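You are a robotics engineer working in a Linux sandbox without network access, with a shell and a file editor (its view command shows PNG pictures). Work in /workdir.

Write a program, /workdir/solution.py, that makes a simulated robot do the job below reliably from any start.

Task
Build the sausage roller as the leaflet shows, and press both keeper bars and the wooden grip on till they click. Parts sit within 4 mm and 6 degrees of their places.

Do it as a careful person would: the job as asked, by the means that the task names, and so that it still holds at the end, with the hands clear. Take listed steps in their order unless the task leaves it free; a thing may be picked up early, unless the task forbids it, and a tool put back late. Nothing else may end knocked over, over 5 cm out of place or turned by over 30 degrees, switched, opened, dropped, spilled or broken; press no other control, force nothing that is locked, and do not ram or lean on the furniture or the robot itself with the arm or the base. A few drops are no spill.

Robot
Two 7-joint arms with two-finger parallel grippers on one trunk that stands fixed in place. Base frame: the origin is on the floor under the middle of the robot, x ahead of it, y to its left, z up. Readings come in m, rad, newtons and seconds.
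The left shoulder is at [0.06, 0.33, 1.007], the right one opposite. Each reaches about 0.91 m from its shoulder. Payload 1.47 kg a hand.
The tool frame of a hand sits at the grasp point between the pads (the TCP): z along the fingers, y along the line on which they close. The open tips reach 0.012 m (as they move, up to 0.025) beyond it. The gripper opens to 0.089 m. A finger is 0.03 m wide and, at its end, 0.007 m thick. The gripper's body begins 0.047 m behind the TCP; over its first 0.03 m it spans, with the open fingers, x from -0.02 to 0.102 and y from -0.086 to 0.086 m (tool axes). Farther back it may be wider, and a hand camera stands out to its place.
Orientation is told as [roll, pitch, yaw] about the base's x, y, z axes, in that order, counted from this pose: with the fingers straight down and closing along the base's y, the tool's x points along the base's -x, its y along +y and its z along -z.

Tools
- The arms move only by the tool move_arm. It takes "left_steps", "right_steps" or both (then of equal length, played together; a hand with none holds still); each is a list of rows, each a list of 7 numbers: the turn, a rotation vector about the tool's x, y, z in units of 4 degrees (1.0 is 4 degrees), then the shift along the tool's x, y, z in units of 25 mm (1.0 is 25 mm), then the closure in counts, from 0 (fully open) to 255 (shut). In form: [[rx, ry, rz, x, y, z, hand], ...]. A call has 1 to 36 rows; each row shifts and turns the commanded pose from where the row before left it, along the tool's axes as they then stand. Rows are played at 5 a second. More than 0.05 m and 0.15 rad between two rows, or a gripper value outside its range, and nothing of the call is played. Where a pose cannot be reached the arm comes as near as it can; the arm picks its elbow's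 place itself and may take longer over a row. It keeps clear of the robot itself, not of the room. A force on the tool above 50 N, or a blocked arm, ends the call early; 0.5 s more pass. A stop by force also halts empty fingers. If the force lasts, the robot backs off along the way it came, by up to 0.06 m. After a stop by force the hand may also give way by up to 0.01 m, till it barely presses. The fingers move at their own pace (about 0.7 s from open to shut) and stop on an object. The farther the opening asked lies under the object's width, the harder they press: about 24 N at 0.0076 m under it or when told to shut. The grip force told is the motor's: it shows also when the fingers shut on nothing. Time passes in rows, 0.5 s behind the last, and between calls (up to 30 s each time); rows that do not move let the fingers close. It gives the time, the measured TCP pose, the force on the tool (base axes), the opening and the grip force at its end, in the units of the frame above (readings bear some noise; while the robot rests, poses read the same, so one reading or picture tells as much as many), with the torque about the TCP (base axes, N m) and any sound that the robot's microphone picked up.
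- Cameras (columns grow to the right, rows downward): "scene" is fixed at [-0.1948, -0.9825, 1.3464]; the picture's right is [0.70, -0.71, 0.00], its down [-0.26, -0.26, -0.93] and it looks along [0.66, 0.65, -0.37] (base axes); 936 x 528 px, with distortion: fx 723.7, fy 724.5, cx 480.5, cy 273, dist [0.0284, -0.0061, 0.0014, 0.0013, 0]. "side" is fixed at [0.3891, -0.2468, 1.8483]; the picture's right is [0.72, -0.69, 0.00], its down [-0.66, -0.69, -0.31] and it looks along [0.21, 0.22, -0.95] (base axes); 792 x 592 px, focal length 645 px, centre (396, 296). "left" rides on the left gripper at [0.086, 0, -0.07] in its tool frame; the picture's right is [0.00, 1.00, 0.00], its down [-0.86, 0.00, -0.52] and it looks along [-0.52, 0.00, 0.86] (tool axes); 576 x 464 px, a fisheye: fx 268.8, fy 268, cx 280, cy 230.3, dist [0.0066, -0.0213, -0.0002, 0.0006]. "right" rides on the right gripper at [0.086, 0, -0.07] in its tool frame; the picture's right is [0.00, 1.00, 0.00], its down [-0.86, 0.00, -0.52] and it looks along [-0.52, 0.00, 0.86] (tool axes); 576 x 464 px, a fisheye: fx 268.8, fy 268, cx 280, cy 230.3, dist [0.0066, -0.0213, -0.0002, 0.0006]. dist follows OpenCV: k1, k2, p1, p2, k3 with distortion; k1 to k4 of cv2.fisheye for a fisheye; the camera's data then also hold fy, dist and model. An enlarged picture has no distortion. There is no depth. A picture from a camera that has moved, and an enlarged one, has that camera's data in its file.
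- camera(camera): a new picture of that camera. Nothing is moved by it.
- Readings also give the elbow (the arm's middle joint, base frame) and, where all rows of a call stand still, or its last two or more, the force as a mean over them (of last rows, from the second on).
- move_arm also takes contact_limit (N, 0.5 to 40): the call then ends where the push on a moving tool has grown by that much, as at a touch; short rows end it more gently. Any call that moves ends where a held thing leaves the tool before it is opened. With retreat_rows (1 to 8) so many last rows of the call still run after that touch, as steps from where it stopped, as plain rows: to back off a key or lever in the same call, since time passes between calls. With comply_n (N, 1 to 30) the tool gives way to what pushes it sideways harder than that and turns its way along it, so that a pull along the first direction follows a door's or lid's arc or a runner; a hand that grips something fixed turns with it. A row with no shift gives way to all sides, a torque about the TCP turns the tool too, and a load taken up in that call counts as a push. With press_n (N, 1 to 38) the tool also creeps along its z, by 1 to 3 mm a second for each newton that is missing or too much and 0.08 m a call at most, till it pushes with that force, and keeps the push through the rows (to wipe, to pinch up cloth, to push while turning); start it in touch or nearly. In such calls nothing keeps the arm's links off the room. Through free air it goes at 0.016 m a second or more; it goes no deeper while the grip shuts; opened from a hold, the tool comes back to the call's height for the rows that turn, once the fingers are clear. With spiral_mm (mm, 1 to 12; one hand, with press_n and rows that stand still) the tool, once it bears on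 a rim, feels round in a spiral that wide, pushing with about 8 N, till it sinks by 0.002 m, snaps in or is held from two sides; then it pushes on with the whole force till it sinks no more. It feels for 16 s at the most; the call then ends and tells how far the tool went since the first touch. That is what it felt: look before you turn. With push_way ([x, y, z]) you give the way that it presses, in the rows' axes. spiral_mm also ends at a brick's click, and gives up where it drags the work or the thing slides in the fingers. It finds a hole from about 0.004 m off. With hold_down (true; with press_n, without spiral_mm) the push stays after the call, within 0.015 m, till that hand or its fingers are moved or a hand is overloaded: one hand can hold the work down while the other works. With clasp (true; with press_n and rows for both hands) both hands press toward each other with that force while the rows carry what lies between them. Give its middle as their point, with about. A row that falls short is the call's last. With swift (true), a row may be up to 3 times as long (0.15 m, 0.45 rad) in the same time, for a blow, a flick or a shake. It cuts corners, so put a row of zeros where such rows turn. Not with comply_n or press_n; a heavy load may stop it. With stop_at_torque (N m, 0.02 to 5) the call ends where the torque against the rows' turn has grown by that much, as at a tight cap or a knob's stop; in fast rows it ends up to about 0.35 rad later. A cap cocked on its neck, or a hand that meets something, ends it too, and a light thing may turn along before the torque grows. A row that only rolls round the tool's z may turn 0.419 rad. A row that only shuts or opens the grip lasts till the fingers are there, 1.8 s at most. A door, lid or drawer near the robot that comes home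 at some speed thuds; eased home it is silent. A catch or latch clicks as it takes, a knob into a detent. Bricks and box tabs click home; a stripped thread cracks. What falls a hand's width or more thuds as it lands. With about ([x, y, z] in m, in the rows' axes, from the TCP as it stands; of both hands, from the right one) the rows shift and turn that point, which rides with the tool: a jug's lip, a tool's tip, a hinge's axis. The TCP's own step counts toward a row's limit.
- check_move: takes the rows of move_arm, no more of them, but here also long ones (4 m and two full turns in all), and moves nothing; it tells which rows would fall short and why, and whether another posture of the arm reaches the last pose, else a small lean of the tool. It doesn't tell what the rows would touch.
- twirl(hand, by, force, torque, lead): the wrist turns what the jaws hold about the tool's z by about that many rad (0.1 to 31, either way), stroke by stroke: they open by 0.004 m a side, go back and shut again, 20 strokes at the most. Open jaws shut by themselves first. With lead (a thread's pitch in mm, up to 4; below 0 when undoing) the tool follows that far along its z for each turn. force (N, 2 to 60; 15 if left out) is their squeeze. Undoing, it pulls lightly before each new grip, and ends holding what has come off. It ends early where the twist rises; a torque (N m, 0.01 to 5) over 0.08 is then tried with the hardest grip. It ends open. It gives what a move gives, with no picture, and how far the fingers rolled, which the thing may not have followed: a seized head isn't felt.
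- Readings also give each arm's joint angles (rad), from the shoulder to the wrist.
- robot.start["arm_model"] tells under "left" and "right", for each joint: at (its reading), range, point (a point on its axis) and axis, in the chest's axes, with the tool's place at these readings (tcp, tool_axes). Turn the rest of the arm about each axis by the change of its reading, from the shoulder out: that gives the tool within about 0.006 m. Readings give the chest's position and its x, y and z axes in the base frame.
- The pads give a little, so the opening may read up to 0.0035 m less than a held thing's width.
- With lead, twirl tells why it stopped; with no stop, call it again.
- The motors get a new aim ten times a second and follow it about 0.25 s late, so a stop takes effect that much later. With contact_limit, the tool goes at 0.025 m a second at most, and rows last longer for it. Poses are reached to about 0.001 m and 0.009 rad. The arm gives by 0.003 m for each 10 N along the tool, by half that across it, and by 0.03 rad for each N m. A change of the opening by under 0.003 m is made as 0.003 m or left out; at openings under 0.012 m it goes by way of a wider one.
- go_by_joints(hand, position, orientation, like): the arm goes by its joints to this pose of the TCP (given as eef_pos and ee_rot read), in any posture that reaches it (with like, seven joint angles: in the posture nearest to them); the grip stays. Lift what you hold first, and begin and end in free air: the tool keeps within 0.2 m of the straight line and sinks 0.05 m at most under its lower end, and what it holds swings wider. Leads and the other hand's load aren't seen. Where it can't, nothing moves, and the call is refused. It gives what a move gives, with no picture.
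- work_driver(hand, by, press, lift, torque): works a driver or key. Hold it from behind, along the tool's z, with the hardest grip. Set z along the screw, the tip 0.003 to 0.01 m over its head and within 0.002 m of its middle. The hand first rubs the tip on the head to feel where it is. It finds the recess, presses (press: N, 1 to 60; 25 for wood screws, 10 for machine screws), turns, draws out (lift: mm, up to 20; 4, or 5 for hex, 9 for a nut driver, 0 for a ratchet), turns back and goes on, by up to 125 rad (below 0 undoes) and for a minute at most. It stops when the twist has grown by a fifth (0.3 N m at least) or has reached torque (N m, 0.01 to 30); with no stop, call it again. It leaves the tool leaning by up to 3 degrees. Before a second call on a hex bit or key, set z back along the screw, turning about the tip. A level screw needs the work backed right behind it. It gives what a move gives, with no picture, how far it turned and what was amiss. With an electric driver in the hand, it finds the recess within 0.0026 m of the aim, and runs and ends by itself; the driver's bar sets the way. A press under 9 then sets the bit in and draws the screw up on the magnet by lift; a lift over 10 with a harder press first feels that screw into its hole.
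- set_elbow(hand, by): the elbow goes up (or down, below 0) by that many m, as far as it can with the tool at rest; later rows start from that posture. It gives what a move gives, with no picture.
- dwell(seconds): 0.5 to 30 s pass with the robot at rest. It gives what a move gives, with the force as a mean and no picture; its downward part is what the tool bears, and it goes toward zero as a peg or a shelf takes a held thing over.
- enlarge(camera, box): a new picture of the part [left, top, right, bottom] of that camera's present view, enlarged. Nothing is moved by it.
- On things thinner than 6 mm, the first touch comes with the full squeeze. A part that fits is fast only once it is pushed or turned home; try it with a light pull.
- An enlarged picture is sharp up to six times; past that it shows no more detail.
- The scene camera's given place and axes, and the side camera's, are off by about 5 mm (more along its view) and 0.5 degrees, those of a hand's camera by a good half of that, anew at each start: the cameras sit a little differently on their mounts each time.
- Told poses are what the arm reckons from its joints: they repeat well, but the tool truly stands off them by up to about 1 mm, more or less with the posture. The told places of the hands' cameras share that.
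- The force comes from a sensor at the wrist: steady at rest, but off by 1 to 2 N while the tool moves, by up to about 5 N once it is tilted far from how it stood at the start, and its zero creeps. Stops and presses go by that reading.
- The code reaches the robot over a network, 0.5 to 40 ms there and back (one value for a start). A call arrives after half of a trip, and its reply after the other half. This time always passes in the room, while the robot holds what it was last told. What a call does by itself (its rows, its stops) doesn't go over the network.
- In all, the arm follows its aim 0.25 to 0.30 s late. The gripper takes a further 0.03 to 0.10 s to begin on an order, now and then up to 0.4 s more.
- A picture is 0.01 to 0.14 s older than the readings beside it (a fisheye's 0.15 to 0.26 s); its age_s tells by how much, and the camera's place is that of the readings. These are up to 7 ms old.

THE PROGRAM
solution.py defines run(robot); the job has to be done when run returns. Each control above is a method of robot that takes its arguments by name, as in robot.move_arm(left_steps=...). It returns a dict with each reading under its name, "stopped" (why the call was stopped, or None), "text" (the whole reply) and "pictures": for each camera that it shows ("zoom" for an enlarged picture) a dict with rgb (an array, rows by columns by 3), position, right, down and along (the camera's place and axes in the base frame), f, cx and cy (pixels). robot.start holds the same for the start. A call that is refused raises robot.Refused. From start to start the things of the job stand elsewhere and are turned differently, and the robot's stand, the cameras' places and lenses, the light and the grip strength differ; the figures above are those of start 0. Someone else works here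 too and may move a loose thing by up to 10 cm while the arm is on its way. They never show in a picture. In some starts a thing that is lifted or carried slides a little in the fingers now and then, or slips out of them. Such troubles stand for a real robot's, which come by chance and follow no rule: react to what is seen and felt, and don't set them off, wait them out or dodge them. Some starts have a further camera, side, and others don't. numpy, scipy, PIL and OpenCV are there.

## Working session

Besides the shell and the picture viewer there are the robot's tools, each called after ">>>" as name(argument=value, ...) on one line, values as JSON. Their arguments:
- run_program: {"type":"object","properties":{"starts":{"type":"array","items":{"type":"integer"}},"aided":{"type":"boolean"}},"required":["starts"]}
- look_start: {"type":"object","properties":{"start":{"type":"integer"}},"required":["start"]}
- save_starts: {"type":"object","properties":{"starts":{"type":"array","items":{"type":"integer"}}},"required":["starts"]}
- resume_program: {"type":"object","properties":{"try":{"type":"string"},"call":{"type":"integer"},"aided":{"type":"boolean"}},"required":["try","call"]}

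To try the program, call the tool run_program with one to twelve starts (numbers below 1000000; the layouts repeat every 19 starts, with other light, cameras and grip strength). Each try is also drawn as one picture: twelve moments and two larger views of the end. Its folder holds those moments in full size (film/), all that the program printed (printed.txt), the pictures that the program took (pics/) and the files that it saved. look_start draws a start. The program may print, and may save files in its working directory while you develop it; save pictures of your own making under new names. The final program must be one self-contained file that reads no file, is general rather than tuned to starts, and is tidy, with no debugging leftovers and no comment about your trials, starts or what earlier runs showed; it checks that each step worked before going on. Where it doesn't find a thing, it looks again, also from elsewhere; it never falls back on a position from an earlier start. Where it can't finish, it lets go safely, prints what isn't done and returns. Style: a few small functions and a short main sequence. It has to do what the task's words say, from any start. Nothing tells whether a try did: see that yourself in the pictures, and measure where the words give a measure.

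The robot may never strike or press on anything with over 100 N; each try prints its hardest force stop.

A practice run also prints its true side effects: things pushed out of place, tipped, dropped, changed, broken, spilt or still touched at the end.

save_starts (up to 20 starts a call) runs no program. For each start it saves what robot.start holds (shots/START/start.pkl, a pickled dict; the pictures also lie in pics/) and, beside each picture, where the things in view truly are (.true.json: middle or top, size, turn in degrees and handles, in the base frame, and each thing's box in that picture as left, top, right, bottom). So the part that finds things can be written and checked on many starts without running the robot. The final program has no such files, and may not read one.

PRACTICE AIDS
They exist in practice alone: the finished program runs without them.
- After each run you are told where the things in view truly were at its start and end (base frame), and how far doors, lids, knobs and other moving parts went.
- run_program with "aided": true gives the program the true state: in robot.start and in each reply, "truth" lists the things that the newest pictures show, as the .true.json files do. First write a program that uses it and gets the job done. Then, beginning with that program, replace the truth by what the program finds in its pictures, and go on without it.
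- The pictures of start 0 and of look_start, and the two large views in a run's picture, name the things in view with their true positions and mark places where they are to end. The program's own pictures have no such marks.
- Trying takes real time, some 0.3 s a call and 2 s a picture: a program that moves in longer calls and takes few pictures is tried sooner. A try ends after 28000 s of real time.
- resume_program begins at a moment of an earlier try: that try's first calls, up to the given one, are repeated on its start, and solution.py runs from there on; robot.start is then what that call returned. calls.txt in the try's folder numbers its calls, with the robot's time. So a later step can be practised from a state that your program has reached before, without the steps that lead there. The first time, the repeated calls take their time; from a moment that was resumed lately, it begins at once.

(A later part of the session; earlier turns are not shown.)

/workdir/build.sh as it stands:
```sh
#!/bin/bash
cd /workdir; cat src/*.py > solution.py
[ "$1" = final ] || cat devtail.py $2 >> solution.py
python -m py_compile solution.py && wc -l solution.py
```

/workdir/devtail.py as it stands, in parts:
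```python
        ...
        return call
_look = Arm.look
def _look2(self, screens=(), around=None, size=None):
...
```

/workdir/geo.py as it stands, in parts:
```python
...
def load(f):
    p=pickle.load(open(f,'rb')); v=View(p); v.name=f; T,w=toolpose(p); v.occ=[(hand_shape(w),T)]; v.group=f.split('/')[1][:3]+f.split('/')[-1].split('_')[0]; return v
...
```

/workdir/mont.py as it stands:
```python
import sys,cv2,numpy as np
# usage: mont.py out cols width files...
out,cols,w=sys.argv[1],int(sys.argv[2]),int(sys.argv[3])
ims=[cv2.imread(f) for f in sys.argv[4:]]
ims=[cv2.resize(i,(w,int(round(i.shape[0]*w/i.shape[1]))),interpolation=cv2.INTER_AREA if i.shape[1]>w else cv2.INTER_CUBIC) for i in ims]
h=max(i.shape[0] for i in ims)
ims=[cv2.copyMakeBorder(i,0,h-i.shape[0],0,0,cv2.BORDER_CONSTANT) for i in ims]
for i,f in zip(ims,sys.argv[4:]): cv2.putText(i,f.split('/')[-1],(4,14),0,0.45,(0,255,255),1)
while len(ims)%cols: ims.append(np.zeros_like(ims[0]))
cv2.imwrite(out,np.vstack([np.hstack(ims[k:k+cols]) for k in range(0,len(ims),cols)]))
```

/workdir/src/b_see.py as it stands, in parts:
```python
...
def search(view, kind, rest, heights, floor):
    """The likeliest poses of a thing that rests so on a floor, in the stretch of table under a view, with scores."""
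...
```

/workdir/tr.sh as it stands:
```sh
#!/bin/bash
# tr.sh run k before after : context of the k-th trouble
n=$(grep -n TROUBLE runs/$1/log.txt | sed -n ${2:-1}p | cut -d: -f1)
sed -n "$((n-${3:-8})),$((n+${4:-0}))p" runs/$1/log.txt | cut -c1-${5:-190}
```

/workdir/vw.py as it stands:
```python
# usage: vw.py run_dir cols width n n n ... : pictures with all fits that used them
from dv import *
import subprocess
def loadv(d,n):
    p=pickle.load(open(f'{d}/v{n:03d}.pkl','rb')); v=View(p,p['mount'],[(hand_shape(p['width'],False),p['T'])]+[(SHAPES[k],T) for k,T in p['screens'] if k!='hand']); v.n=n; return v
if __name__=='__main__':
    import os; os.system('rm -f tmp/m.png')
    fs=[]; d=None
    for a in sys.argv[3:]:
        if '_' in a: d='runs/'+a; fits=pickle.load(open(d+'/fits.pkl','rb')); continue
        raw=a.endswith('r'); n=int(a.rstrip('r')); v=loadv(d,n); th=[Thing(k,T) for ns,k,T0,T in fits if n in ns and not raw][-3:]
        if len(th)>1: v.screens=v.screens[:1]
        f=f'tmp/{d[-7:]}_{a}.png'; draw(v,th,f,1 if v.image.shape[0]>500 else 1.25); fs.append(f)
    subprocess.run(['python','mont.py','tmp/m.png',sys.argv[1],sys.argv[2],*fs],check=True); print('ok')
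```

>>> run_program(starts=[0,1,2,3,4,6,7,8,9,10,15,17], aided=true)

```text
start 0: the program ran to its end; ended at 23 s after 11 calls; force stops 0; side effects: none; picture: runs/017_start0/film.png
truly, at the start (base frame, m): sausage roller frame middle [0.663, 0.014, 0.767], turned -101.0 degrees; notched side rail middle [0.64, 0.432, 0.764], turned 0.0 degrees; notched side rail middle [0.64, 0.387, 0.764], turned 0.0 degrees; steel roller middle [0.559, -0.356, 0.755], turned -82.0 degrees; steel roller middle [0.611, -0.349, 0.755], turned -82.0 degrees; steel roller middle [0.662, -0.341, 0.755], turned -82.0 degrees; steel roller middle [0.714, -0.334, 0.755], turned -82.0 degrees; steel roller middle [0.852, -0.415, 0.751], turned 78.0 degrees; black keeper bar middle [0.64, 0.342, 0.751], turned -90.0 degrees; black keeper bar middle [0.641, 0.297, 0.751], turned -90.0 degrees; wooden roller grip middle [0.618, 0.235, 0.758], turned 168.0 degrees; roller rail tray middle [0.64, 0.339, 0.751], turned -90.0 degrees; roller tray middle [0.662, -0.341, 0.747], turned -82.0 degrees
truly, at the end (base frame, m): sausage roller frame middle [0.663, 0.014, 0.767], turned -101.0 degrees; notched side rail middle [0.64, 0.432, 0.764], turned 0.0 degrees; notched side rail middle [0.64, 0.387, 0.764], turned 0.0 degrees; steel roller middle [0.559, -0.356, 0.755], turned -82.0 degrees; steel roller middle [0.611, -0.349, 0.755], turned -82.0 degrees; steel roller middle [0.662, -0.341, 0.755], turned -82.0 degrees; steel roller middle [0.714, -0.334, 0.755], turned -82.0 degrees; steel roller middle [0.852, -0.415, 0.751], turned 78.0 degrees; black keeper bar middle [0.64, 0.342, 0.751], turned -90.0 degrees; black keeper bar middle [0.641,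 0.297, 0.751], turned -90.0 degrees; wooden roller grip middle [0.618, 0.235, 0.758], turned 168.0 degrees; roller tray middle [0.662, -0.341, 0.747], turned -82.0 degrees; roller rail tray middle [0.64, 0.339, 0.751], turned -90.0 degrees; sausage roller leaflet middle [0.93, 0.0, 0.873], turned -90.0 degrees
EXC AttributeError("'View' object has no attribute 'n'")
calls 11 cpu 3

start 1: the program ran to its end; ended at 24 s after 11 calls; force stops 0; side effects: none; picture: runs/017_start1/film.png
truly, at the start (base frame, m): sausage roller frame middle [0.651, 0.014, 0.767], turned 3.0 degrees; notched side rail middle [0.677, 0.405, 0.764], turned 1.0 degrees; notched side rail middle [0.678, 0.36, 0.764], turned 1.0 degrees; steel roller middle [0.556, -0.29, 0.755], turned -94.0 degrees; steel roller middle [0.608, -0.285, 0.755], turned -94.0 degrees; steel roller middle [0.66, -0.288, 0.755], turned -94.0 degrees; steel roller middle [0.712, -0.292, 0.755], turned -94.0 degrees; steel roller middle [0.882, -0.391, 0.751], turned 78.0 degrees; black keeper bar middle [0.678, 0.315, 0.751], turned -89.0 degrees; black keeper bar middle [0.679, 0.27, 0.751], turned -89.0 degrees; wooden roller grip middle [0.642, 0.207, 0.758], turned -13.0 degrees; roller rail tray middle [0.678, 0.312, 0.751], turned -89.0 degrees
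truly, at the end (base frame, m): sausage roller frame middle [0.651, 0.014, 0.767], turned 3.0 degrees; notched side rail middle [0.677, 0.405, 0.764], turned 1.0 degrees; notched side rail middle [0.678, 0.36, 0.764], turned 1.0 degrees; steel roller middle [0.556, -0.29, 0.755], turned -94.0 degrees; steel roller middle [0.608, -0.285, 0.755], turned -94.0 degrees; steel roller middle [0.66, -0.288, 0.755], turned -94.0 degrees; steel roller middle [0.712, -0.292, 0.755], turned -94.0 degrees; steel roller middle [0.882, -0.391, 0.751], turned 78.0 degrees; black keeper bar middle [0.678, 0.315, 0.751], turned -89.0 degrees; black keeper bar middle [0.679, 0.27, 0.751], turned -89.0 degrees; wooden roller grip middle [0.642, 0.207, 0.758], turned -13.0 degrees; roller tray middle [0.66, -0.288, 0.747], turned -94.0 degrees; roller rail tray middle [0.678, 0.312, 0.751], turned -89.0 degrees; sausage roller leaflet middle [0.93, 0.0, 0.873], turned -90.0 degrees
EXC AttributeError("'View' object has no attribute 'n'")
calls 11 cpu 3

start 2: the program ran to its end; ended at 20 s after 9 calls; force stops 0; side effects: none; picture: runs/017_start2/film.png
truly, at the start (base frame, m): sausage roller frame middle [0.679, 0.036, 0.767], turned -93.0 degrees; notched side rail middle [0.668, 0.42, 0.764], turned 0.0 degrees; notched side rail middle [0.668, 0.375, 0.764], turned 0.0 degrees; steel roller middle [0.563, -0.275, 0.755], turned -95.0 degrees; steel roller middle [0.615, -0.28, 0.755], turned -95.0 degrees; steel roller middle [0.666, -0.285, 0.755], turned -95.0 degrees; steel roller middle [0.718, -0.29, 0.755], turned -95.0 degrees; steel roller middle [0.77, -0.295, 0.755], turned -95.0 degrees; black keeper bar middle [0.668, 0.33, 0.751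], turned -90.0 degrees; black keeper bar middle [0.668, 0.285, 0.751], turned -90.0 degrees; wooden roller grip middle [0.571, 0.234, 0.757], turned 11.0 degrees; roller rail tray middle [0.668, 0.327, 0.751], turned -90.0 degrees
truly, at the end (base frame, m): sausage roller frame middle [0.679, 0.036, 0.767], turned -93.0 degrees; notched side rail middle [0.668, 0.42, 0.764], turned 0.0 degrees; notched side rail middle [0.668, 0.375, 0.764], turned 0.0 degrees; steel roller middle [0.563, -0.275, 0.755], turned -95.0 degrees; steel roller middle [0.615, -0.28, 0.755], turned -95.0 degrees; steel roller middle [0.666, -0.285, 0.755], turned -95.0 degrees; steel roller middle [0.718, -0.29, 0.755], turned -95.0 degrees; steel roller middle [0.77, -0.295, 0.755], turned -95.0 degrees; black keeper bar middle [0.668, 0.33, 0.751], turned -90.0 degrees; black keeper bar middle [0.668, 0.285, 0.751], turned -90.0 degrees; wooden roller grip middle [0.571, 0.234, 0.757], turned 11.0 degrees; roller tray middle [0.667, -0.285, 0.747], turned -95.0 degrees; roller rail tray middle [0.668, 0.327, 0.751], turned -90.0 degrees; sausage roller leaflet middle [0.93, 0.0, 0.873], turned -90.0 degrees
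EXC AttributeError("'View' object has no attribute 'n'")
calls 9 cpu 3

start 3: the program ran to its end; ended at 19 s after 9 calls; force stops 0; side effects: none; picture: runs/017_start3/film.png
truly, at the start (base frame, m): sausage roller frame middle [0.66, -0.001, 0.767], turned 4.0 degrees; notched side rail middle [0.663, 0.425, 0.764], turned 4.0 degrees; notched side rail middle [0.666, 0.38, 0.764], turned 4.0 degrees; steel roller middle [0.558, -0.327, 0.755], turned -94.0 degrees; steel roller middle [0.61, -0.331, 0.755], turned -94.0 degrees; steel roller middle [0.662, -0.335, 0.755], turned -94.0 degrees; steel roller middle [0.714, -0.339, 0.755], turned -94.0 degrees; steel roller middle [0.765, -0.342, 0.755], turned -94.0 degrees; black keeper bar middle [0.669, 0.335, 0.751], turned -86.0 degrees; black keeper bar middle [0.672, 0.29, 0.751], turned -86.0 degrees; wooden roller grip middle [0.577, 0.229, 0.758], turned 27.0 degrees
truly, at the end (base frame, m): sausage roller frame middle [0.66, -0.001, 0.767], turned 4.0 degrees; notched side rail middle [0.663, 0.425, 0.764], turned 4.0 degrees; notched side rail middle [0.666, 0.38, 0.764], turned 4.0 degrees; steel roller middle [0.558, -0.327, 0.755], turned -94.0 degrees; steel roller middle [0.61, -0.331, 0.755], turned -94.0 degrees; steel roller middle [0.662, -0.335, 0.755], turned -94.0 degrees; steel roller middle [0.714, -0.339, 0.755], turned -94.0 degrees; steel roller middle [0.765, -0.342, 0.755], turned -94.0 degrees; black keeper bar middle [0.669, 0.335, 0.751], turned -86.0 degrees; black keeper bar middle [0.672, 0.29, 0.751], turned -86.0 degrees; wooden roller grip middle [0.577, 0.229, 0.758], turned 27.0 degrees; roller tray middle [0.662, -0.335, 0.747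], turned -94.0 degrees; roller rail tray middle [0.67, 0.332, 0.751], turned -86.0 degrees; sausage roller leaflet middle [0.927, -0.058, 0.873], turned -92.0 degrees
EXC AttributeError("'View' object has no attribute 'n'")
calls 9 cpu 3

start 4: the program ran to its end; ended at 20 s after 9 calls; force stops 0; side effects: none; picture: runs/017_start4/film.png
truly, at the start (base frame, m): sausage roller frame middle [0.665, -0.051, 0.767], turned -94.0 degrees; notched side rail middle [0.668, 0.383, 0.764], turned -1.0 degrees; notched side rail middle [0.668, 0.338, 0.764], turned -1.0 degrees; steel roller middle [0.558, -0.352, 0.755], turned -84.0 degrees; steel roller middle [0.61, -0.346, 0.755], turned -84.0 degrees; steel roller middle [0.662, -0.34, 0.755], turned -84.0 degrees; steel roller middle [0.713, -0.334, 0.755], turned -84.0 degrees; steel roller middle [0.765, -0.328, 0.755], turned -84.0 degrees; black keeper bar middle [0.667, 0.293, 0.751], turned -91.0 degrees; black keeper bar middle [0.667, 0.248, 0.751], turned -91.0 degrees; wooden roller grip middle [0.703, 0.195, 0.758], turned 138.0 degrees
truly, at the end (base frame, m): sausage roller frame middle [0.665, -0.051, 0.767], turned -94.0 degrees; notched side rail middle [0.668, 0.383, 0.764], turned -1.0 degrees; notched side rail middle [0.668, 0.338, 0.764], turned -1.0 degrees; steel roller middle [0.558, -0.352, 0.755], turned -84.0 degrees; steel roller middle [0.61, -0.346, 0.755], turned -84.0 degrees; steel roller middle [0.662, -0.34, 0.755], turned -84.0 degrees; steel roller middle [0.713, -0.334, 0.755], turned -84.0 degrees; steel roller middle [0.765, -0.328, 0.755], turned -84.0 degrees; black keeper bar middle [0.667, 0.293, 0.751], turned -91.0 degrees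; black keeper bar middle [0.667, 0.248, 0.751], turned -91.0 degrees; wooden roller grip middle [0.703, 0.195, 0.758], turned 138.0 degrees; roller tray middle [0.662, -0.34, 0.747], turned -84.0 degrees; roller rail tray middle [0.667, 0.29, 0.751], turned -91.0 degrees; sausage roller leaflet middle [0.93, -0.05, 0.873], turned -90.0 degrees
EXC AttributeError("'View' object has no attribute 'n'")
calls 9 cpu 3

start 6: the program ran to its end; ended at 23 s after 11 calls; force stops 0; side effects: none; picture: runs/017_start6/film.png
truly, at the start (base frame, m): sausage roller frame middle [0.681, 0.031, 0.767], turned -88.0 degrees; notched side rail middle [0.655, 0.493, 0.764], turned 2.0 degrees; notched side rail middle [0.656, 0.448, 0.764], turned 2.0 degrees; steel roller middle [0.56, -0.252, 0.755], turned -96.0 degrees; steel roller middle [0.612, -0.258, 0.755], turned -96.0 degrees; steel roller middle [0.663, -0.264, 0.755], turned -96.0 degrees; steel roller middle [0.715, -0.269, 0.755], turned -96.0 degrees; steel roller middle [0.767, -0.275, 0.755], turned -96.0 degrees; black keeper bar middle [0.658, 0.403, 0.751], turned -88.0 degrees; black keeper bar middle [0.659, 0.358, 0.751], turned -88.0 degrees; wooden roller grip middle [0.755, 0.196, 0.754], turned 176.0 degrees; roller rail tray middle [0.658, 0.4, 0.751], turned -88.0 degrees
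truly, at the end (base frame, m): sausage roller frame middle [0.681, 0.031, 0.767], turned -88.0 degrees; notched side rail middle [0.655, 0.493, 0.764], turned 2.0 degrees; notched side rail middle [0.656, 0.448, 0.764], turned 2.0 degrees; steel roller middle [0.56, -0.252, 0.755], turned -96.0 degrees; steel roller middle [0.612, -0.258, 0.755], turned -96.0 degrees; steel roller middle [0.663, -0.264, 0.755], turned -96.0 degrees; steel roller middle [0.715, -0.269, 0.755], turned -96.0 degrees; steel roller middle [0.767, -0.275, 0.755], turned -96.0 degrees; black keeper bar middle [0.658, 0.403, 0.751], turned -88.0 degrees; black keeper bar middle [0.659, 0.358, 0.751], turned -88.0 degrees; wooden roller grip middle [0.755, 0.196, 0.754], turned 176.0 degrees; roller tray middle [0.664, -0.264, 0.747], turned -96.0 degrees; sausage roller leaflet middle [0.93, 0.05, 0.873], turned -90.0 degrees; roller rail tray middle [0.658, 0.4, 0.751], turned -88.0 degrees
EXC AttributeError("'View' object has no attribute 'n'")
calls 11 cpu 4

start 7: the program ran to its end; ended at 20 s after 9 calls; force stops 0; side effects: none; picture: runs/017_start7/film.png
truly, at the start (base frame, m): sausage roller frame middle [0.636, 0.041, 0.767], turned 3.0 degrees; notched side rail middle [0.663, 0.443, 0.764], turned 4.0 degrees; notched side rail middle [0.666, 0.398, 0.764], turned 4.0 degrees; steel roller middle [0.569, -0.264, 0.755], turned -88.0 degrees; steel roller middle [0.621, -0.262, 0.755], turned -88.0 degrees; steel roller middle [0.673, -0.261, 0.755], turned -88.0 degrees; steel roller middle [0.725, -0.259, 0.755], turned -88.0 degrees; steel roller middle [0.777, -0.258, 0.755], turned -88.0 degrees; black keeper bar middle [0.669, 0.353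, 0.751], turned -86.0 degrees; black keeper bar middle [0.672, 0.308, 0.751], turned -86.0 degrees; wooden roller grip middle [0.714, 0.26, 0.758], turned -126.0 degrees; roller rail tray middle [0.669, 0.35, 0.751], turned -86.0 degrees; roller tray middle [0.674, -0.261, 0.747], turned -88.0 degrees
truly, at the end (base frame, m): sausage roller frame middle [0.636, 0.041, 0.767], turned 3.0 degrees; notched side rail middle [0.663, 0.443, 0.764], turned 4.0 degrees; notched side rail middle [0.666, 0.398, 0.764], turned 4.0 degrees; steel roller middle [0.569, -0.264, 0.755], turned -88.0 degrees; steel roller middle [0.621, -0.262, 0.755], turned -88.0 degrees; steel roller middle [0.673, -0.261, 0.755], turned -88.0 degrees; steel roller middle [0.725, -0.259, 0.755], turned -88.0 degrees; steel roller middle [0.777, -0.258, 0.755], turned -88.0 degrees; black keeper bar middle [0.669, 0.353, 0.751], turned -86.0 degrees; black keeper bar middle [0.672, 0.308, 0.751], turned -86.0 degrees; wooden roller grip middle [0.714, 0.26, 0.758], turned -126.0 degrees; roller tray middle [0.674, -0.261, 0.747], turned -88.0 degrees; sausage roller leaflet middle [0.93, 0.05, 0.873], turned -90.0 degrees; roller rail tray middle [0.669, 0.35, 0.751], turned -86.0 degrees
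EXC AttributeError("'View' object has no attribute 'n'")
calls 9 cpu 3

start 8: the program ran to its end; ended at 22 s after 11 calls; force stops 0; side effects: none; picture: runs/017_start8/film.png
truly, at the start (base frame, m): sausage roller frame middle [0.654, -0.016, 0.767], turned 89.0 degrees; notched side rail middle [0.68, 0.403, 0.764], turned 0.0 degrees; notched side rail middle [0.68, 0.358, 0.764], turned 0.0 degrees; steel roller middle [0.568, -0.315, 0.755], turned -89.0 degrees; steel roller middle [0.62, -0.313, 0.755], turned -89.0 degrees; steel roller middle [0.672, -0.312, 0.755], turned -89.0 degrees; steel roller middle [0.724, -0.311, 0.755], turned -89.0 degrees; steel roller middle [0.776, -0.31, 0.755], turned -89.0 degrees; black keeper bar middle [0.68, 0.313, 0.751], turned -90.0 degrees; black keeper bar middle [0.68, 0.268, 0.751], turned -90.0 degrees; wooden roller grip middle [0.519, 0.184, 0.753], turned 172.0 degrees; roller rail tray middle [0.68, 0.31, 0.751], turned -90.0 degrees; roller tray middle [0.673, -0.312, 0.747], turned -89.0 degrees
truly, at the end (base frame, m): sausage roller frame middle [0.654, -0.016, 0.767], turned 89.0 degrees; notched side rail middle [0.68, 0.403, 0.764], turned 0.0 degrees; notched side rail middle [0.68, 0.358, 0.764], turned 0.0 degrees; steel roller middle [0.568, -0.315, 0.755], turned -89.0 degrees; steel roller middle [0.62, -0.313, 0.755], turned -89.0 degrees; steel roller middle [0.672, -0.312, 0.755], turned -89.0 degrees; steel roller middle [0.724, -0.311, 0.755], turned -89.0 degrees; steel roller middle [0.776, -0.31, 0.755], turned -89.0 degrees; black keeper bar middle [0.68, 0.313, 0.751], turned -90.0 degrees; black keeper bar middle [0.68, 0.268, 0.751],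 turned -90.0 degrees; wooden roller grip middle [0.519, 0.184, 0.753], turned 172.0 degrees; roller tray middle [0.673, -0.312, 0.747], turned -89.0 degrees; roller rail tray middle [0.68, 0.31, 0.751], turned -90.0 degrees; sausage roller leaflet middle [0.93, 0.0, 0.873], turned -90.0 degrees
EXC AttributeError("'View' object has no attribute 'n'")
calls 11 cpu 4

start 9: the program ran to its end; ended at 20 s after 9 calls; force stops 0; side effects: none; picture: runs/017_start9/film.png
truly, at the start (base frame, m): sausage roller frame middle [0.669, -0.015, 0.767], turned -87.0 degrees; notched side rail middle [0.664, 0.4, 0.764], turned 2.0 degrees; notched side rail middle [0.666, 0.355, 0.764], turned 2.0 degrees; steel roller middle [0.572, -0.323, 0.755], turned -88.0 degrees; steel roller middle [0.624, -0.321, 0.755], turned -88.0 degrees; steel roller middle [0.676, -0.32, 0.755], turned -88.0 degrees; steel roller middle [0.728, -0.318, 0.755], turned -88.0 degrees; steel roller middle [0.778, -0.289, 0.756], turned 91.0 degrees; black keeper bar middle [0.668, 0.31, 0.751], turned -88.0 degrees; black keeper bar middle [0.67, 0.265, 0.751], turned -88.0 degrees; wooden roller grip middle [0.724, 0.204, 0.758], turned -174.0 degrees; roller rail tray middle [0.668, 0.307, 0.751], turned -88.0 degrees; roller tray middle [0.676, -0.32, 0.747], turned -88.0 degrees
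truly, at the end (base frame, m): sausage roller frame middle [0.669, -0.015, 0.767], turned -87.0 degrees; notched side rail middle [0.664, 0.4, 0.764], turned 2.0 degrees; notched side rail middle [0.666, 0.355, 0.764], turned 2.0 degrees; steel roller middle [0.572, -0.323, 0.755], turned -88.0 degrees; steel roller middle [0.624, -0.321, 0.755], turned -88.0 degrees; steel roller middle [0.676, -0.32, 0.755], turned -88.0 degrees; steel roller middle [0.728, -0.318, 0.755], turned -88.0 degrees; steel roller middle [0.778, -0.289, 0.756], turned 91.0 degrees; black keeper bar middle [0.668, 0.31, 0.751], turned -88.0 degrees; black keeper bar middle [0.67, 0.265, 0.751], turned -88.0 degrees; wooden roller grip middle [0.724, 0.204, 0.758], turned -174.0 degrees; roller tray middle [0.676, -0.32, 0.747], turned -88.0 degrees; roller rail tray middle [0.668, 0.307, 0.751], turned -88.0 degrees; sausage roller leaflet middle [0.93, 0.0, 0.873], turned -90.0 degrees
EXC AttributeError("'View' object has no attribute 'n'")
calls 9 cpu 3

start 10: the program ran to its end; ended at 20 s after 9 calls; force stops 0; side effects: none; picture: runs/017_start10/film.png
truly, at the start (base frame, m): sausage roller frame middle [0.685, -0.057, 0.767], turned 172.0 degrees; notched side rail middle [0.688, 0.367, 0.764], turned 3.0 degrees; notched side rail middle [0.69, 0.322, 0.764], turned 3.0 degrees; steel roller middle [0.621, -0.357, 0.755], turned -88.0 degrees; steel roller middle [0.673, -0.355, 0.755], turned -88.0 degrees; steel roller middle [0.725, -0.354, 0.755], turned -88.0 degrees; steel roller middle [0.777, -0.352, 0.755], turned -88.0 degrees; steel roller middle [0.829, -0.35, 0.755], turned -88.0 degrees; black keeper bar middle [0.692, 0.277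, 0.751], turned -87.0 degrees; black keeper bar middle [0.694, 0.232, 0.751], turned -87.0 degrees; wooden roller grip middle [0.696, 0.184, 0.777], turned -87.0 degrees; roller rail tray middle [0.692, 0.274, 0.751], turned -87.0 degrees
truly, at the end (base frame, m): sausage roller frame middle [0.685, -0.057, 0.767], turned 172.0 degrees; notched side rail middle [0.688, 0.367, 0.764], turned 3.0 degrees; notched side rail middle [0.69, 0.322, 0.764], turned 3.0 degrees; steel roller middle [0.621, -0.357, 0.755], turned -88.0 degrees; steel roller middle [0.673, -0.355, 0.755], turned -88.0 degrees; steel roller middle [0.725, -0.354, 0.755], turned -88.0 degrees; steel roller middle [0.777, -0.352, 0.755], turned -88.0 degrees; steel roller middle [0.829, -0.35, 0.755], turned -88.0 degrees; black keeper bar middle [0.692, 0.277, 0.751], turned -87.0 degrees; black keeper bar middle [0.694, 0.232, 0.751], turned -87.0 degrees; wooden roller grip middle [0.696, 0.184, 0.777], turned -87.0 degrees; roller tray middle [0.725, -0.354, 0.747], turned -88.0 degrees; roller rail tray middle [0.692, 0.274, 0.751], turned -87.0 degrees; sausage roller leaflet middle [0.98, -0.05, 0.873], turned -90.0 degrees
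EXC AttributeError("'View' object has no attribute 'n'")
calls 9 cpu 3

start 15: the program ran to its end; ended at 19 s after 9 calls; force stops 0; side effects: none; picture: runs/017_start15/film.png
truly, at the start (base frame, m): sausage roller frame middle [0.655, -0.025, 0.767], turned -89.0 degrees; notched side rail middle [0.645, 0.393, 0.764], turned 7.0 degrees; notched side rail middle [0.65, 0.348, 0.764], turned 7.0 degrees; steel roller middle [0.558, -0.349, 0.755], turned -84.0 degrees; steel roller middle [0.609, -0.343, 0.755], turned -84.0 degrees; steel roller middle [0.661, -0.337, 0.755], turned -84.0 degrees; steel roller middle [0.713, -0.331, 0.755], turned -84.0 degrees; steel roller middle [0.904, -0.36, 0.751], turned -90.0 degrees; black keeper bar middle [0.656, 0.303, 0.751], turned -83.0 degrees; black keeper bar middle [0.661, 0.259, 0.751], turned -83.0 degrees; wooden roller grip middle [0.592, 0.212, 0.757], turned 122.0 degrees; roller rail tray middle [0.656, 0.3, 0.751], turned -83.0 degrees; roller tray middle [0.661, -0.337, 0.747], turned -84.0 degrees
truly, at the end (base frame, m): sausage roller frame middle [0.655, -0.025, 0.767], turned -89.0 degrees; notched side rail middle [0.645, 0.393, 0.764], turned 7.0 degrees; notched side rail middle [0.65, 0.348, 0.764], turned 7.0 degrees; steel roller middle [0.558, -0.349, 0.755], turned -84.0 degrees; steel roller middle [0.609, -0.343, 0.755], turned -84.0 degrees; steel roller middle [0.661, -0.337, 0.755], turned -84.0 degrees; steel roller middle [0.713, -0.331, 0.755], turned -84.0 degrees; steel roller middle [0.904, -0.36, 0.751], turned -90.0 degrees; black keeper bar middle [0.656, 0.303, 0.751], turned -83.0 degrees; black keeper bar middle [0.661, 0.259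, 0.751], turned -83.0 degrees; wooden roller grip middle [0.592, 0.212, 0.757], turned 122.0 degrees; roller tray middle [0.661, -0.337, 0.747], turned -84.0 degrees; roller rail tray middle [0.656, 0.3, 0.751], turned -83.0 degrees; sausage roller leaflet middle [0.93, 0.0, 0.873], turned -90.0 degrees
EXC AttributeError("'View' object has no attribute 'n'")
calls 9 cpu 4

start 17: the program ran to its end; ended at 19 s after 9 calls; force stops 0; side effects: none; picture: runs/017_start17/film.png
truly, at the start (base frame, m): sausage roller frame middle [0.67, -0.047, 0.767], turned -94.0 degrees; notched side rail middle [0.661, 0.334, 0.764], turned -4.0 degrees; notched side rail middle [0.658, 0.289, 0.764], turned -4.0 degrees; steel roller middle [0.564, -0.365, 0.755], turned -89.0 degrees; steel roller middle [0.616, -0.364, 0.755], turned -89.0 degrees; steel roller middle [0.668, -0.362, 0.755], turned -89.0 degrees; steel roller middle [0.72, -0.361, 0.755], turned -89.0 degrees; steel roller middle [0.772, -0.36, 0.755], turned -89.0 degrees; black keeper bar middle [0.655, 0.245, 0.751], turned -94.0 degrees; black keeper bar middle [0.652, 0.2, 0.751], turned -94.0 degrees; wooden roller grip middle [0.605, 0.136, 0.758], turned 5.0 degrees
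truly, at the end (base frame, m): sausage roller frame middle [0.67, -0.047, 0.767], turned -94.0 degrees; notched side rail middle [0.661, 0.334, 0.764], turned -4.0 degrees; notched side rail middle [0.658, 0.289, 0.764], turned -4.0 degrees; steel roller middle [0.564, -0.365, 0.755], turned -89.0 degrees; steel roller middle [0.616, -0.364, 0.755], turned -89.0 degrees; steel roller middle [0.668, -0.362, 0.755], turned -89.0 degrees; steel roller middle [0.72, -0.361, 0.755], turned -89.0 degrees; steel roller middle [0.772, -0.36, 0.755], turned -89.0 degrees; black keeper bar middle [0.655, 0.245, 0.751], turned -94.0 degrees; black keeper bar middle [0.652, 0.2, 0.751], turned -94.0 degrees; wooden roller grip middle [0.605, 0.136, 0.758], turned 5.0 degrees; roller tray middle [0.669, -0.362, 0.747], turned -89.0 degrees; roller rail tray middle [0.655, 0.242, 0.751], turned -94.0 degrees; sausage roller leaflet middle [0.93, -0.05, 0.873], turned -90.0 degrees
EXC AttributeError("'View' object has no attribute 'n'")
calls 9 cpu 3
```

```bash
cd /workdir; sed -i 's/^_look = Arm.look/View.n = 0\n_look = Arm.look/' devtail.py; ./build.sh dev dev_drop.py
```

```text
1384 solution.py
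```

>>> run_program(starts=[3,10], aided=true)

```text
start 3: the program ran to its end; ended at 1085 s after 638 calls; force stops 0; side effects: none; picture: runs/018_start3/film.png
truly, at the start (base frame, m): sausage roller frame middle [0.66, -0.001, 0.767], turned 4.0 degrees; notched side rail middle [0.663, 0.425, 0.764], turned 4.0 degrees; notched side rail middle [0.666, 0.38, 0.764], turned 4.0 degrees; steel roller middle [0.558, -0.327, 0.755], turned -94.0 degrees; steel roller middle [0.61, -0.331, 0.755], turned -94.0 degrees; steel roller middle [0.662, -0.335, 0.755], turned -94.0 degrees; steel roller middle [0.714, -0.339, 0.755], turned -94.0 degrees; steel roller middle [0.765, -0.342, 0.755], turned -94.0 degrees; black keeper bar middle [0.669, 0.335, 0.751], turned -86.0 degrees; black keeper bar middle [0.672, 0.29, 0.751], turned -86.0 degrees; wooden roller grip middle [0.577, 0.229, 0.758], turned 27.0 degrees
truly, at the end (base frame, m): sausage roller frame middle [0.66, -0.001, 0.767], turned 4.0 degrees; notched side rail middle [0.716, 0.003, 0.765], turned -86.0 degrees; notched side rail middle [0.553, -0.01, 0.765], turned 94.0 degrees; steel roller middle [0.629, 0.077, 0.776], turned -176.0 degrees; steel roller middle [0.632, 0.036, 0.776], turned -176.0 degrees; steel roller middle [0.635, -0.003, 0.776], turned -176.0 degrees; steel roller middle [0.638, -0.043, 0.776], turned 4.0 degrees; steel roller middle [0.641, -0.083, 0.776], turned 4.0 degrees; black keeper bar middle [0.716, 0.003, 0.792], turned -176.0 degrees; black keeper bar middle [0.56, 0.011, 0.797], turned -169.0 degrees; wooden roller grip middle [0.576, 0.231, 0.757], turned 105.0 degrees; roller tray middle [0.664, -0.334, 0.747], turned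 -95.0 degrees; roller rail tray middle [0.67, 0.33, 0.751], turned -86.0 degrees
Looking again: INJECTED DROP of a rail
Looking again: INJECTED DROP of a rail
Looking again: INJECTED DROP of a roller
Looking again: INJECTED DROP of a roller
Looking again: a bar cannot be grasped
Looking again: a bar cannot be grasped
Looking again: a bar cannot be grasped
Looking again: a bar cannot be grasped
Looking again: INJECTED DROP of a bar
Looking again: a bar is out of reach
Looking again: a bar is not where it was seen
Not done: fit a bar, fit a grip.
calls 638 cpu 429

start 10: the program ran to its end; ended at 1132 s after 654 calls; force stops 0; side effects: none; picture: runs/018_start10/film.png
truly, at the start (base frame, m): sausage roller frame middle [0.685, -0.057, 0.767], turned 172.0 degrees; notched side rail middle [0.688, 0.367, 0.764], turned 3.0 degrees; notched side rail middle [0.69, 0.322, 0.764], turned 3.0 degrees; steel roller middle [0.621, -0.357, 0.755], turned -88.0 degrees; steel roller middle [0.673, -0.355, 0.755], turned -88.0 degrees; steel roller middle [0.725, -0.354, 0.755], turned -88.0 degrees; steel roller middle [0.777, -0.352, 0.755], turned -88.0 degrees; steel roller middle [0.829, -0.35, 0.755], turned -88.0 degrees; black keeper bar middle [0.692, 0.277, 0.751], turned -87.0 degrees; black keeper bar middle [0.694, 0.232, 0.751], turned -87.0 degrees; wooden roller grip middle [0.696, 0.184, 0.777], turned -87.0 degrees; roller rail tray middle [0.692, 0.274, 0.751], turned -87.0 degrees
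truly, at the end (base frame, m): sausage roller frame middle [0.685, -0.057, 0.767], turned 172.0 degrees; notched side rail middle [0.792, -0.071, 0.765], turned -98.0 degrees; notched side rail middle [0.629, -0.049, 0.765], turned -98.0 degrees; steel roller middle [0.721, 0.019, 0.776], turned -8.0 degrees; steel roller middle [0.716, -0.021, 0.776], turned -8.0 degrees; steel roller middle [0.709, -0.06, 0.776], turned -8.0 degrees; steel roller middle [0.706, -0.1, 0.776], turned -8.0 degrees; steel roller middle [0.7, -0.139, 0.776], turned -8.0 degrees; black keeper bar middle [0.645, 0.204, 0.764], turned -176.0 degrees; black keeper bar middle [0.694, 0.232, 0.751], turned -87.0 degrees; wooden roller grip middle [0.696, 0.184, 0.777], turned -87.0 degrees; roller rail tray middle [0.692, 0.274, 0.751], turned -87.0 degrees; roller tray middle [0.724, -0.354, 0.747], turned -88.0 degrees
Looking again: INJECTED DROP of a rail
Looking again: INJECTED DROP of a rail
Looking again: INJECTED DROP of a roller
Looking again: INJECTED DROP of a roller
Looking again: a roller is not where it was seen
Looking again: INJECTED DROP of a bar
Looking again: a bar cannot be grasped
Looking again: a bar cannot be grasped
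Looking again: a bar cannot be grasped
Looking again: a bar cannot be grasped
Looking again: a bar cannot be grasped
Looking again: a bar cannot be grasped
Not done: fit a bar, fit a bar, fit a grip.
calls 654 cpu 555
```

```bash
cd /workdir; cat > sm.py <<'E'
# sm.py RUN_startK [from_call] [to_call]: summary of troubles, surveys, picks with truth
import sys,re,pickle,os
d='runs/'+sys.argv[1]; a=int(sys.argv[2]) if len(sys.argv)>2 else 0; b=int(sys.argv[3]) if len(sys.argv)>3 else 1e9; n=0; out=[]; prev=None
K={'rail':'side rail','roller':'steel','bar':'keeper','grip':'wooden'}
def tr(n,kind,p):
    for m in range(n,n+6):
        f=f'{d}/v{m:03d}.pkl'
        if os.path.exists(f):
            t=[t for t in pickle.load(open(f,'rb'))['truth'] or [] if K.get(kind,'frame') in t['name']]
            if t:
                t=min(t,key=lambda t:sum((1000*c-q)**2 for c,q in zip(t['centre'],p))); return 'T(%d,%d,%d|y%d t%d)'%(*[round(1000*c) for c in t['centre']],t['yaw'],t['tilt'])
    return ''
trouble=True
for l in open(d+'/log.txt'):
    m=re.search(r'#(\d+)',l)
    if m: n=int(m[1])
    if not a<=n<=b: continue
    l=re.sub(r'(\d)\.\d(?=[,|)])',r'\1',l.rstrip()).replace('-0,','0,')
    if l.startswith('TROUBLE'): print('#%d'%n,l[8:110]); trouble=True
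    elif l.startswith('LOOSE'):
        w=l.split('] '); parts=w[1].split() if len(w)>1 else []
        odd=[p for p in parts if p.endswith('P') or float(p[-4:])<0.6]; print('  #%d LOOSE'%n,w[0].count(',')+(len(w[0])>8),len(parts),*odd)
    elif l.startswith('PICK') and trouble:
        m=re.match(r'PICK (\w+)\(([^|]*)',l); print('  ',l[:60],tr(n,m[1],[float(x) for x in m[2].split(',')]))
    elif l.startswith(('HAND_OVER','SET_DOWN','SLIDE','SHIFT')): print('  ',l[:50])
    elif l.startswith('ALIGN'): trouble=False
    elif l.startswith('Traceback'): print('EXC')
E
python sm.py 018_start3; python sm.py 018_start10
```

```text
  #40 LOOSE 0 10
   PICK rail(662,423,763|0,0,3) #46 T(663,425,764|y4 t0)
#84 INJECTED DROP of a rail
  #124 LOOSE 0 9 rail(581,112,747|91,0,-44)0.74P
   PICK rail(581,112,747|91,0,-44) #124 T(582,113,747|y-44 t90)
   HAND_OVER #139
#142 INJECTED DROP of a rail
  #189 LOOSE 0 9 rail(599,115,750|99,0,-30)0.73P
   PICK rail(599,115,750|99,0,-30) #189 T(600,115,747|y-30 t90)
   HAND_OVER #196
   PICK rail(640,116,850|44,0,-0) #201 T(641,116,850|y0 t45)
#273 INJECTED DROP of a roller
  #310 LOOSE 3 7 roller(615,-108,753|-6,1,42)0.78P
   PICK roller(615,-108,753|-6,1,42) #310 T(616,-106,756|y-137 t101)
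#355 INJECTED DROP of a roller
  #375 LOOSE 4 6
   PICK roller(668,-298,755|0,0,95) #379 T(668,-298,757|y-84 t33)
#521 a bar cannot be grasped
  #535 LOOSE 8 2
   PICK bar(672,287,751|0,0,4) #538 T(672,289,751|y-86 t0)
#539 a bar cannot be grasped
  #553 LOOSE 8 2
   PICK bar(671,287,750|0,0,4) #556 T(672,289,751|y-86 t0)
#557 a bar cannot be grasped
  #571 LOOSE 8 2
   PICK bar(671,287,751|0,0,4) #574 T(672,289,751|y-86 t0)
#575 a bar cannot be grasped
  #589 LOOSE 8 2
   PICK bar(672,287,751|0,0,4) #592 T(672,289,751|y-86 t0)
#602 INJECTED DROP of a bar
  #613 LOOSE 8 2 bar(524,320,751|104,0,93)0.74P
   SHIFT bar(524,320,751|104,0,93) #617
   SLIDE bar(524,320,751|104,0,93) #617
#617 a bar is out of reach
  #624 LOOSE 8 2 bar(526,321,757|105,4,95)0.72P
   PICK bar(526,321,757|105,4,95) #628 T(560,11,797|y-169 t2)
#629 a bar is not where it was seen
  #42 LOOSE 0 10
   PICK rail(687,367,764|0,0,-177) #48 T(688,367,764|y3 t0)
   HAND_OVER #55
   PICK rail(640,199,850|0,0,-89) #60 T(640,198,850|y-90 t0)
#76 INJECTED DROP of a rail
  #120 LOOSE 0 10 rail(742,6,763|0,-2,84)0.82P
   PICK rail(742,6,763|0,-2,84) #120 T(742,6,764|y-95 t2)
#132 INJECTED DROP of a rail
  #175 LOOSE 0 10 rail(742,0,763|1,1,-95)0.83P
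   PICK rail(742,0,763|1,1,-95) #175 T(743,-1,764|y-96 t2)
#239 INJECTED DROP of a roller
  #309 LOOSE 2 8 roller(829,-352,754|8,-2,93)0.82P roller(686,-230,763|-8,5,108)0.74P
   PICK roller(686,-230,763|-8,5,108) #309 T(686,-228,763|y-71 t144)
#377 INJECTED DROP of a roller
  #415 LOOSE 4 6 roller(701,217,794|2,2,17)0.57P
   PICK roller(701,217,794|2,2,17) #415 T(721,19,776|y-8 t146)
#416 a roller is not where it was seen
  #455 LOOSE 5 6 roller(745,-245,755|0,0,2)0.47
   PICK roller(778,-354,754|0,0,91) #455 T(778,-352,755|y-88 t2)
   HAND_OVER #525
#528 INJECTED DROP of a bar
  #541 LOOSE 7 3 bar(546,271,748|101,-4,91)0.74P
   PICK bar(693,231,751|0,0,2) #546 T(694,232,751|y-87 t0)
#547 a bar cannot be grasped
  #561 LOOSE 7 3 bar(545,270,747|102,-4,91)0.76P
   PICK bar(693,231,751|0,0,2) #565 T(694,232,751|y-87 t0)
#566 a bar cannot be grasped
  #580 LOOSE 7 3 bar(546,271,748|101,-5,91)0.76P
   PICK bar(693,231,751|0,0,2) #584 T(694,232,751|y-87 t0)
#585 a bar cannot be grasped
  #599 LOOSE 7 3 bar(546,270,748|101,-4,91)0.75P
   PICK bar(693,231,751|0,0,2) #604 T(694,232,751|y-87 t0)
#605 a bar cannot be grasped
  #619 LOOSE 7 3 bar(546,270,748|101,-4,91)0.76P
   PICK bar(693,231,751|0,0,2) #624 T(694,232,751|y-87 t0)
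#625 a bar cannot be grasped
  #639 LOOSE 7 3 bar(546,271,748|101,-4,91)0.75P
   PICK bar(693,231,751|0,0,2) #644 T(694,232,751|y-87 t0)
#645 a bar cannot be grasped
```

```bash
cd /workdir; ./tr.sh 018_start3 5 4 0 170; ./tr.sh 018_start10 7 4 0 170; sed -n '/^SURVEY #38/,/^LOOSE/p' runs/018_start10/log.txt | grep "roller\|SCAN" | grep -v "fit \[0\|tray" | cut -c1-170 | head -40; python vw.py 4 450 018_start3 539 540 018_start10 414 413r
```

```text
PICK bar(671.8,287.4,751.2|0.1,0.1,4.0) #520
  #521 t842 l n18 (654.2,286.2,819.6|0.0,15.0,-176.3) w24.0 F[-0.3 -0.3  0.2] q5,26,-1,112,-3,26,11    
    refit [522, 523, 524] bar (672.7,287.9,751.5|0.2,0.2,4.0) moved [0.93 0.42 0.33 0.1  0.1  0.  ] 0.82
    refit [522, 523, 524] bar (671.6,287.4,749.3|87.6,-1.6,4.0) moved [-1.18 -0.41 -2.26 87.35 -1.41  1.46] 0.90
TROUBLE a bar cannot be grasped
PICK bar(693.7,231.9,751.2|-0.1,-0.1,2.7) #546
  #547 t907 r n22 (613.9,228.0,814.2|0.1,35.4,-177.3) w23.2 F[0.6 0.2 0.3] q35,66,33,54,-71,55,80    
    refit [548, 549, 550] bar (696.1,231.1,751.4|90.0,0.0,2.7) moved [ 2.43 -0.84  0.21 90.1   0.12 -0.04] 0.88
    refit [548, 549, 550] bar (691.5,230.8,753.9|-179.7,0.5,2.7) moved [-4.7   2.52  0.09 90.33 -0.37 -0.37] 0.81
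TROUBLE a bar cannot be grasped
    fit [387] roller (721.2,19.7,775.1|-0.0,-0.1,172.4) moved [-0.02 -0.6   0.06 -0.   -0.06 -0.06] 0.69
    fit [387] roller (716.6,-19.9,775.1|0.0,-0.1,172.2) moved [-0.63 -0.68  0.12 -0.   -0.11 -0.29] 0.75
SCAN #387
    detect 389 roller (0,) (538,274,751|77)0.48 (516,199,751|133)0.46 (668,261,755|171)0.46 (657,234,755|2)0.46 (712,238,755|4)0.45 (662,273,755|2)0.45
    refit [390] roller (538.4,268.8,751.3|-0.1,-0.1,76.3) moved [-5.01 -1.86  0.31 -0.1  -0.1  -0.26] 0.30
    refit [390] roller (538.6,269.1,751.9|-0.1,-1.6,76.0) moved [ 0.31 -0.09  0.63  0.01 -1.53 -0.24] 0.29
    refit [391] roller (516.5,196.9,750.7|-0.1,0.1,132.8) moved [-1.92  1.47 -0.37 -0.1   0.09 -0.21] 0.33
    refit [391] roller (512.9,193.8,746.0|-9.3,-2.0,130.1) moved [ 0.12  4.71 -4.63 -9.25 -1.86 -2.86] 0.38
    refit [392] roller (671.0,260.5,754.8|-0.1,0.1,168.5) moved [-3.46  0.08 -0.27 -0.1   0.11 -2.66] 0.25
    refit [392] roller (675.3,261.1,749.9|-7.7,1.2,167.0) moved [-4.09 -1.43 -4.88 -7.57  1.22 -1.43] 0.28
    refit [393] roller (658.0,233.5,754.9|-0.0,0.0,1.8) moved [ 1.05 -0.45 -0.04  0.    0.   -0.45] 0.37
    refit [393] roller (658.6,233.1,754.0|-0.0,2.0,1.1) moved [ 0.53 -0.43 -0.99 -0.02  2.03 -0.75] 0.36
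    refit [394] roller (713.3,236.1,755.3|0.1,0.1,3.4) moved [ 1.7  -1.8   0.3   0.1   0.1  -0.51] 0.30
    refit [394] roller (710.6,235.8,754.7|-8.1,-7.8,6.3) moved [-2.75 -0.15 -0.62 -8.02 -8.1   2.31] 0.34
    refit [395] roller (655.5,278.3,754.6|-0.1,0.1,2.7) moved [-6.06  5.19 -0.35 -0.1   0.1   0.88] 0.41
    refit [395] roller (655.1,277.8,752.6|5.9,-0.8,2.9) moved [-0.48 -0.47 -2.02  5.97 -0.89  0.26] 0.42
SCAN #398
    detect 400 roller (0,) (779,-354,755|92)0.74 (832,-352,755|92)0.72 (840,-350,755|105)0.57 (883,-223,751|75)0.54 (866,-208,751|57)0.52 (814,-379,755|126)0.48 (820,-259
    refit [401] roller (778.6,-354.1,754.5|0.1,-0.1,91.9) moved [-0.35  0.9  -0.43  0.1  -0.1  -0.48] 0.80
    refit [401] roller (778.8,-353.9,753.9|-6.7,1.5,91.1) moved [ 0.2  -0.25 -0.58 -6.79  1.63 -0.67] 0.79
    refit [402] roller (830.4,-352.5,755.1|0.1,0.1,91.8) moved [-0.46  1.17  0.22  0.1   0.09 -0.13] 0.87
    refit [402] roller (830.7,-352.8,754.7|-7.0,-1.6,92.9) moved [-0.35 -0.28 -0.42 -7.06 -1.74  0.97] 0.86
    refit [403] roller (876.1,-219.0,751.3|0.1,0.1,79.5) moved [2.47 7.61 0.28 0.1  0.1  4.31] 0.29
    refit [403] roller (873.2,-224.4,749.5|-10.1,-2.3,83.8) moved [ -5.79   1.8   -1.85 -10.1   -2.75   4.03] 0.35
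    refit [404] roller (817.3,-256.5,755.4|0.1,0.1,175.8) moved [ 2.5  -1.89  0.34  0.1   0.11  4.34] 0.41
    refit [404] roller (814.4,-257.4,747.4|6.9,-2.8,175.0) moved [ 2.81  1.12 -7.93  6.83 -2.94 -0.7 ] 0.44
    refit [405] roller (938.1,-148.5,750.7|0.1,-0.1,45.4) moved [ 2.55 -4.59 -0.3   0.1  -0.1  -3.43] 0.42
    refit [405] roller (942.9,-146.2,749.4|7.8,1.1,44.0) moved [ 4.94 -1.77 -1.31  7.75  1.14 -1.48] 0.43
    refit [406] roller (882.9,-276.5,751.3|-0.1,-0.1,75.4) moved [-5.34 -1.2   0.22 -0.1  -0.08 -0.61] 0.35
    refit [406] roller (887.2,-273.9,746.8|6.7,0.1,74.9) moved [ 3.57 -3.46 -4.51  6.78  0.2  -0.51] 0.34
SCAN #406
    detect 408 roller (0,) (725,22,751|173)0.59 (708,-58,751|173)0.59 (726,247,755|18)0.56 (631,-39,751|75)0.54 (674,244,755|18)0.52 (719,-39,751|159)0.51 (624,-90,751|75
    refit [409] roller (713.7,-44.5,751.3|-0.1,-0.1,152.4) moved [-2.76 -2.98  0.29 -0.1  -0.1   3.93] 0.32
    refit [409] roller (716.1,-46.1,749.5|-10.7,2.6,147.6) moved [ -2.9    0.34  -1.82 -10.53   3.16  -4.49] 0.35
SCAN #409
    detect 411 roller (10, 20, 30, 40, 50) (711,-60,773|172)0.63 (711,-62,763|172)0.61 (714,21,786|173)0.61 (715,-19,788|173)0.59 (704,-49,805|172)0.58 (698,215,798|16)0.
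    refit [412] roller (699.7,-50.3,804.2|6.5,-10.6,169.6) moved [ 3.7   1.63 -0.72  6.18 -4.92 -1.94] 0.53
    refit [412] roller (699.5,-50.1,804.9|6.7,-10.8,169.5) moved [ 0.38 -0.11  0.67  0.17 -0.26 -0.05] 0.54
    refit [413] roller (703.2,216.5,799.9|9.1,-1.9,16.2) moved [ 4.74  0.28  2.24  9.11 -8.57  1.29] 0.56
    refit [413] roller (701.4,217.6,794.6|2.7,2.2,17.2) moved [-1.56  0.63 -5.39 -6.43  4.14  0.57] 0.57Traceback (most recent call last):
  File "/workdir/vw.py", line 11, in <module>
    raw=a.endswith('r'); n=int(a.rstrip('r')); v=loadv(d,n); th=[Thing(k,T) for ns,k,T0,T in fits if n in ns and not raw][-3:]
                                                 ~~~~~^^^^^
  File "/workdir/vw.py", line 5, in loadv
    p=pickle.load(open(f'{d}/v{n:03d}.pkl','rb')); v=View(p,p['mount'],[(hand_shape(p['width'],False),p['T'])]+[(SHAPES[k],T) for k,T in p['screens'] if k!='hand']); v.n=n; return v
                  ~~~~^^^^^^^^^^^^^^^^^^^^^^^^^^
FileNotFoundError: [Errno 2] No such file or directory: 'runs/018_start3/v539.pkl'
```

```bash
cd /workdir; sed -i "s/for k,T in p\['screens'\] if k!='hand'/for k,T in p['screens'] if k in SHAPES/" vw.py; python vw.py 4 450 018_start3 522r 523r 524r 018_start10 548r 549r 550r 413 411r
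```

```text
ok
```

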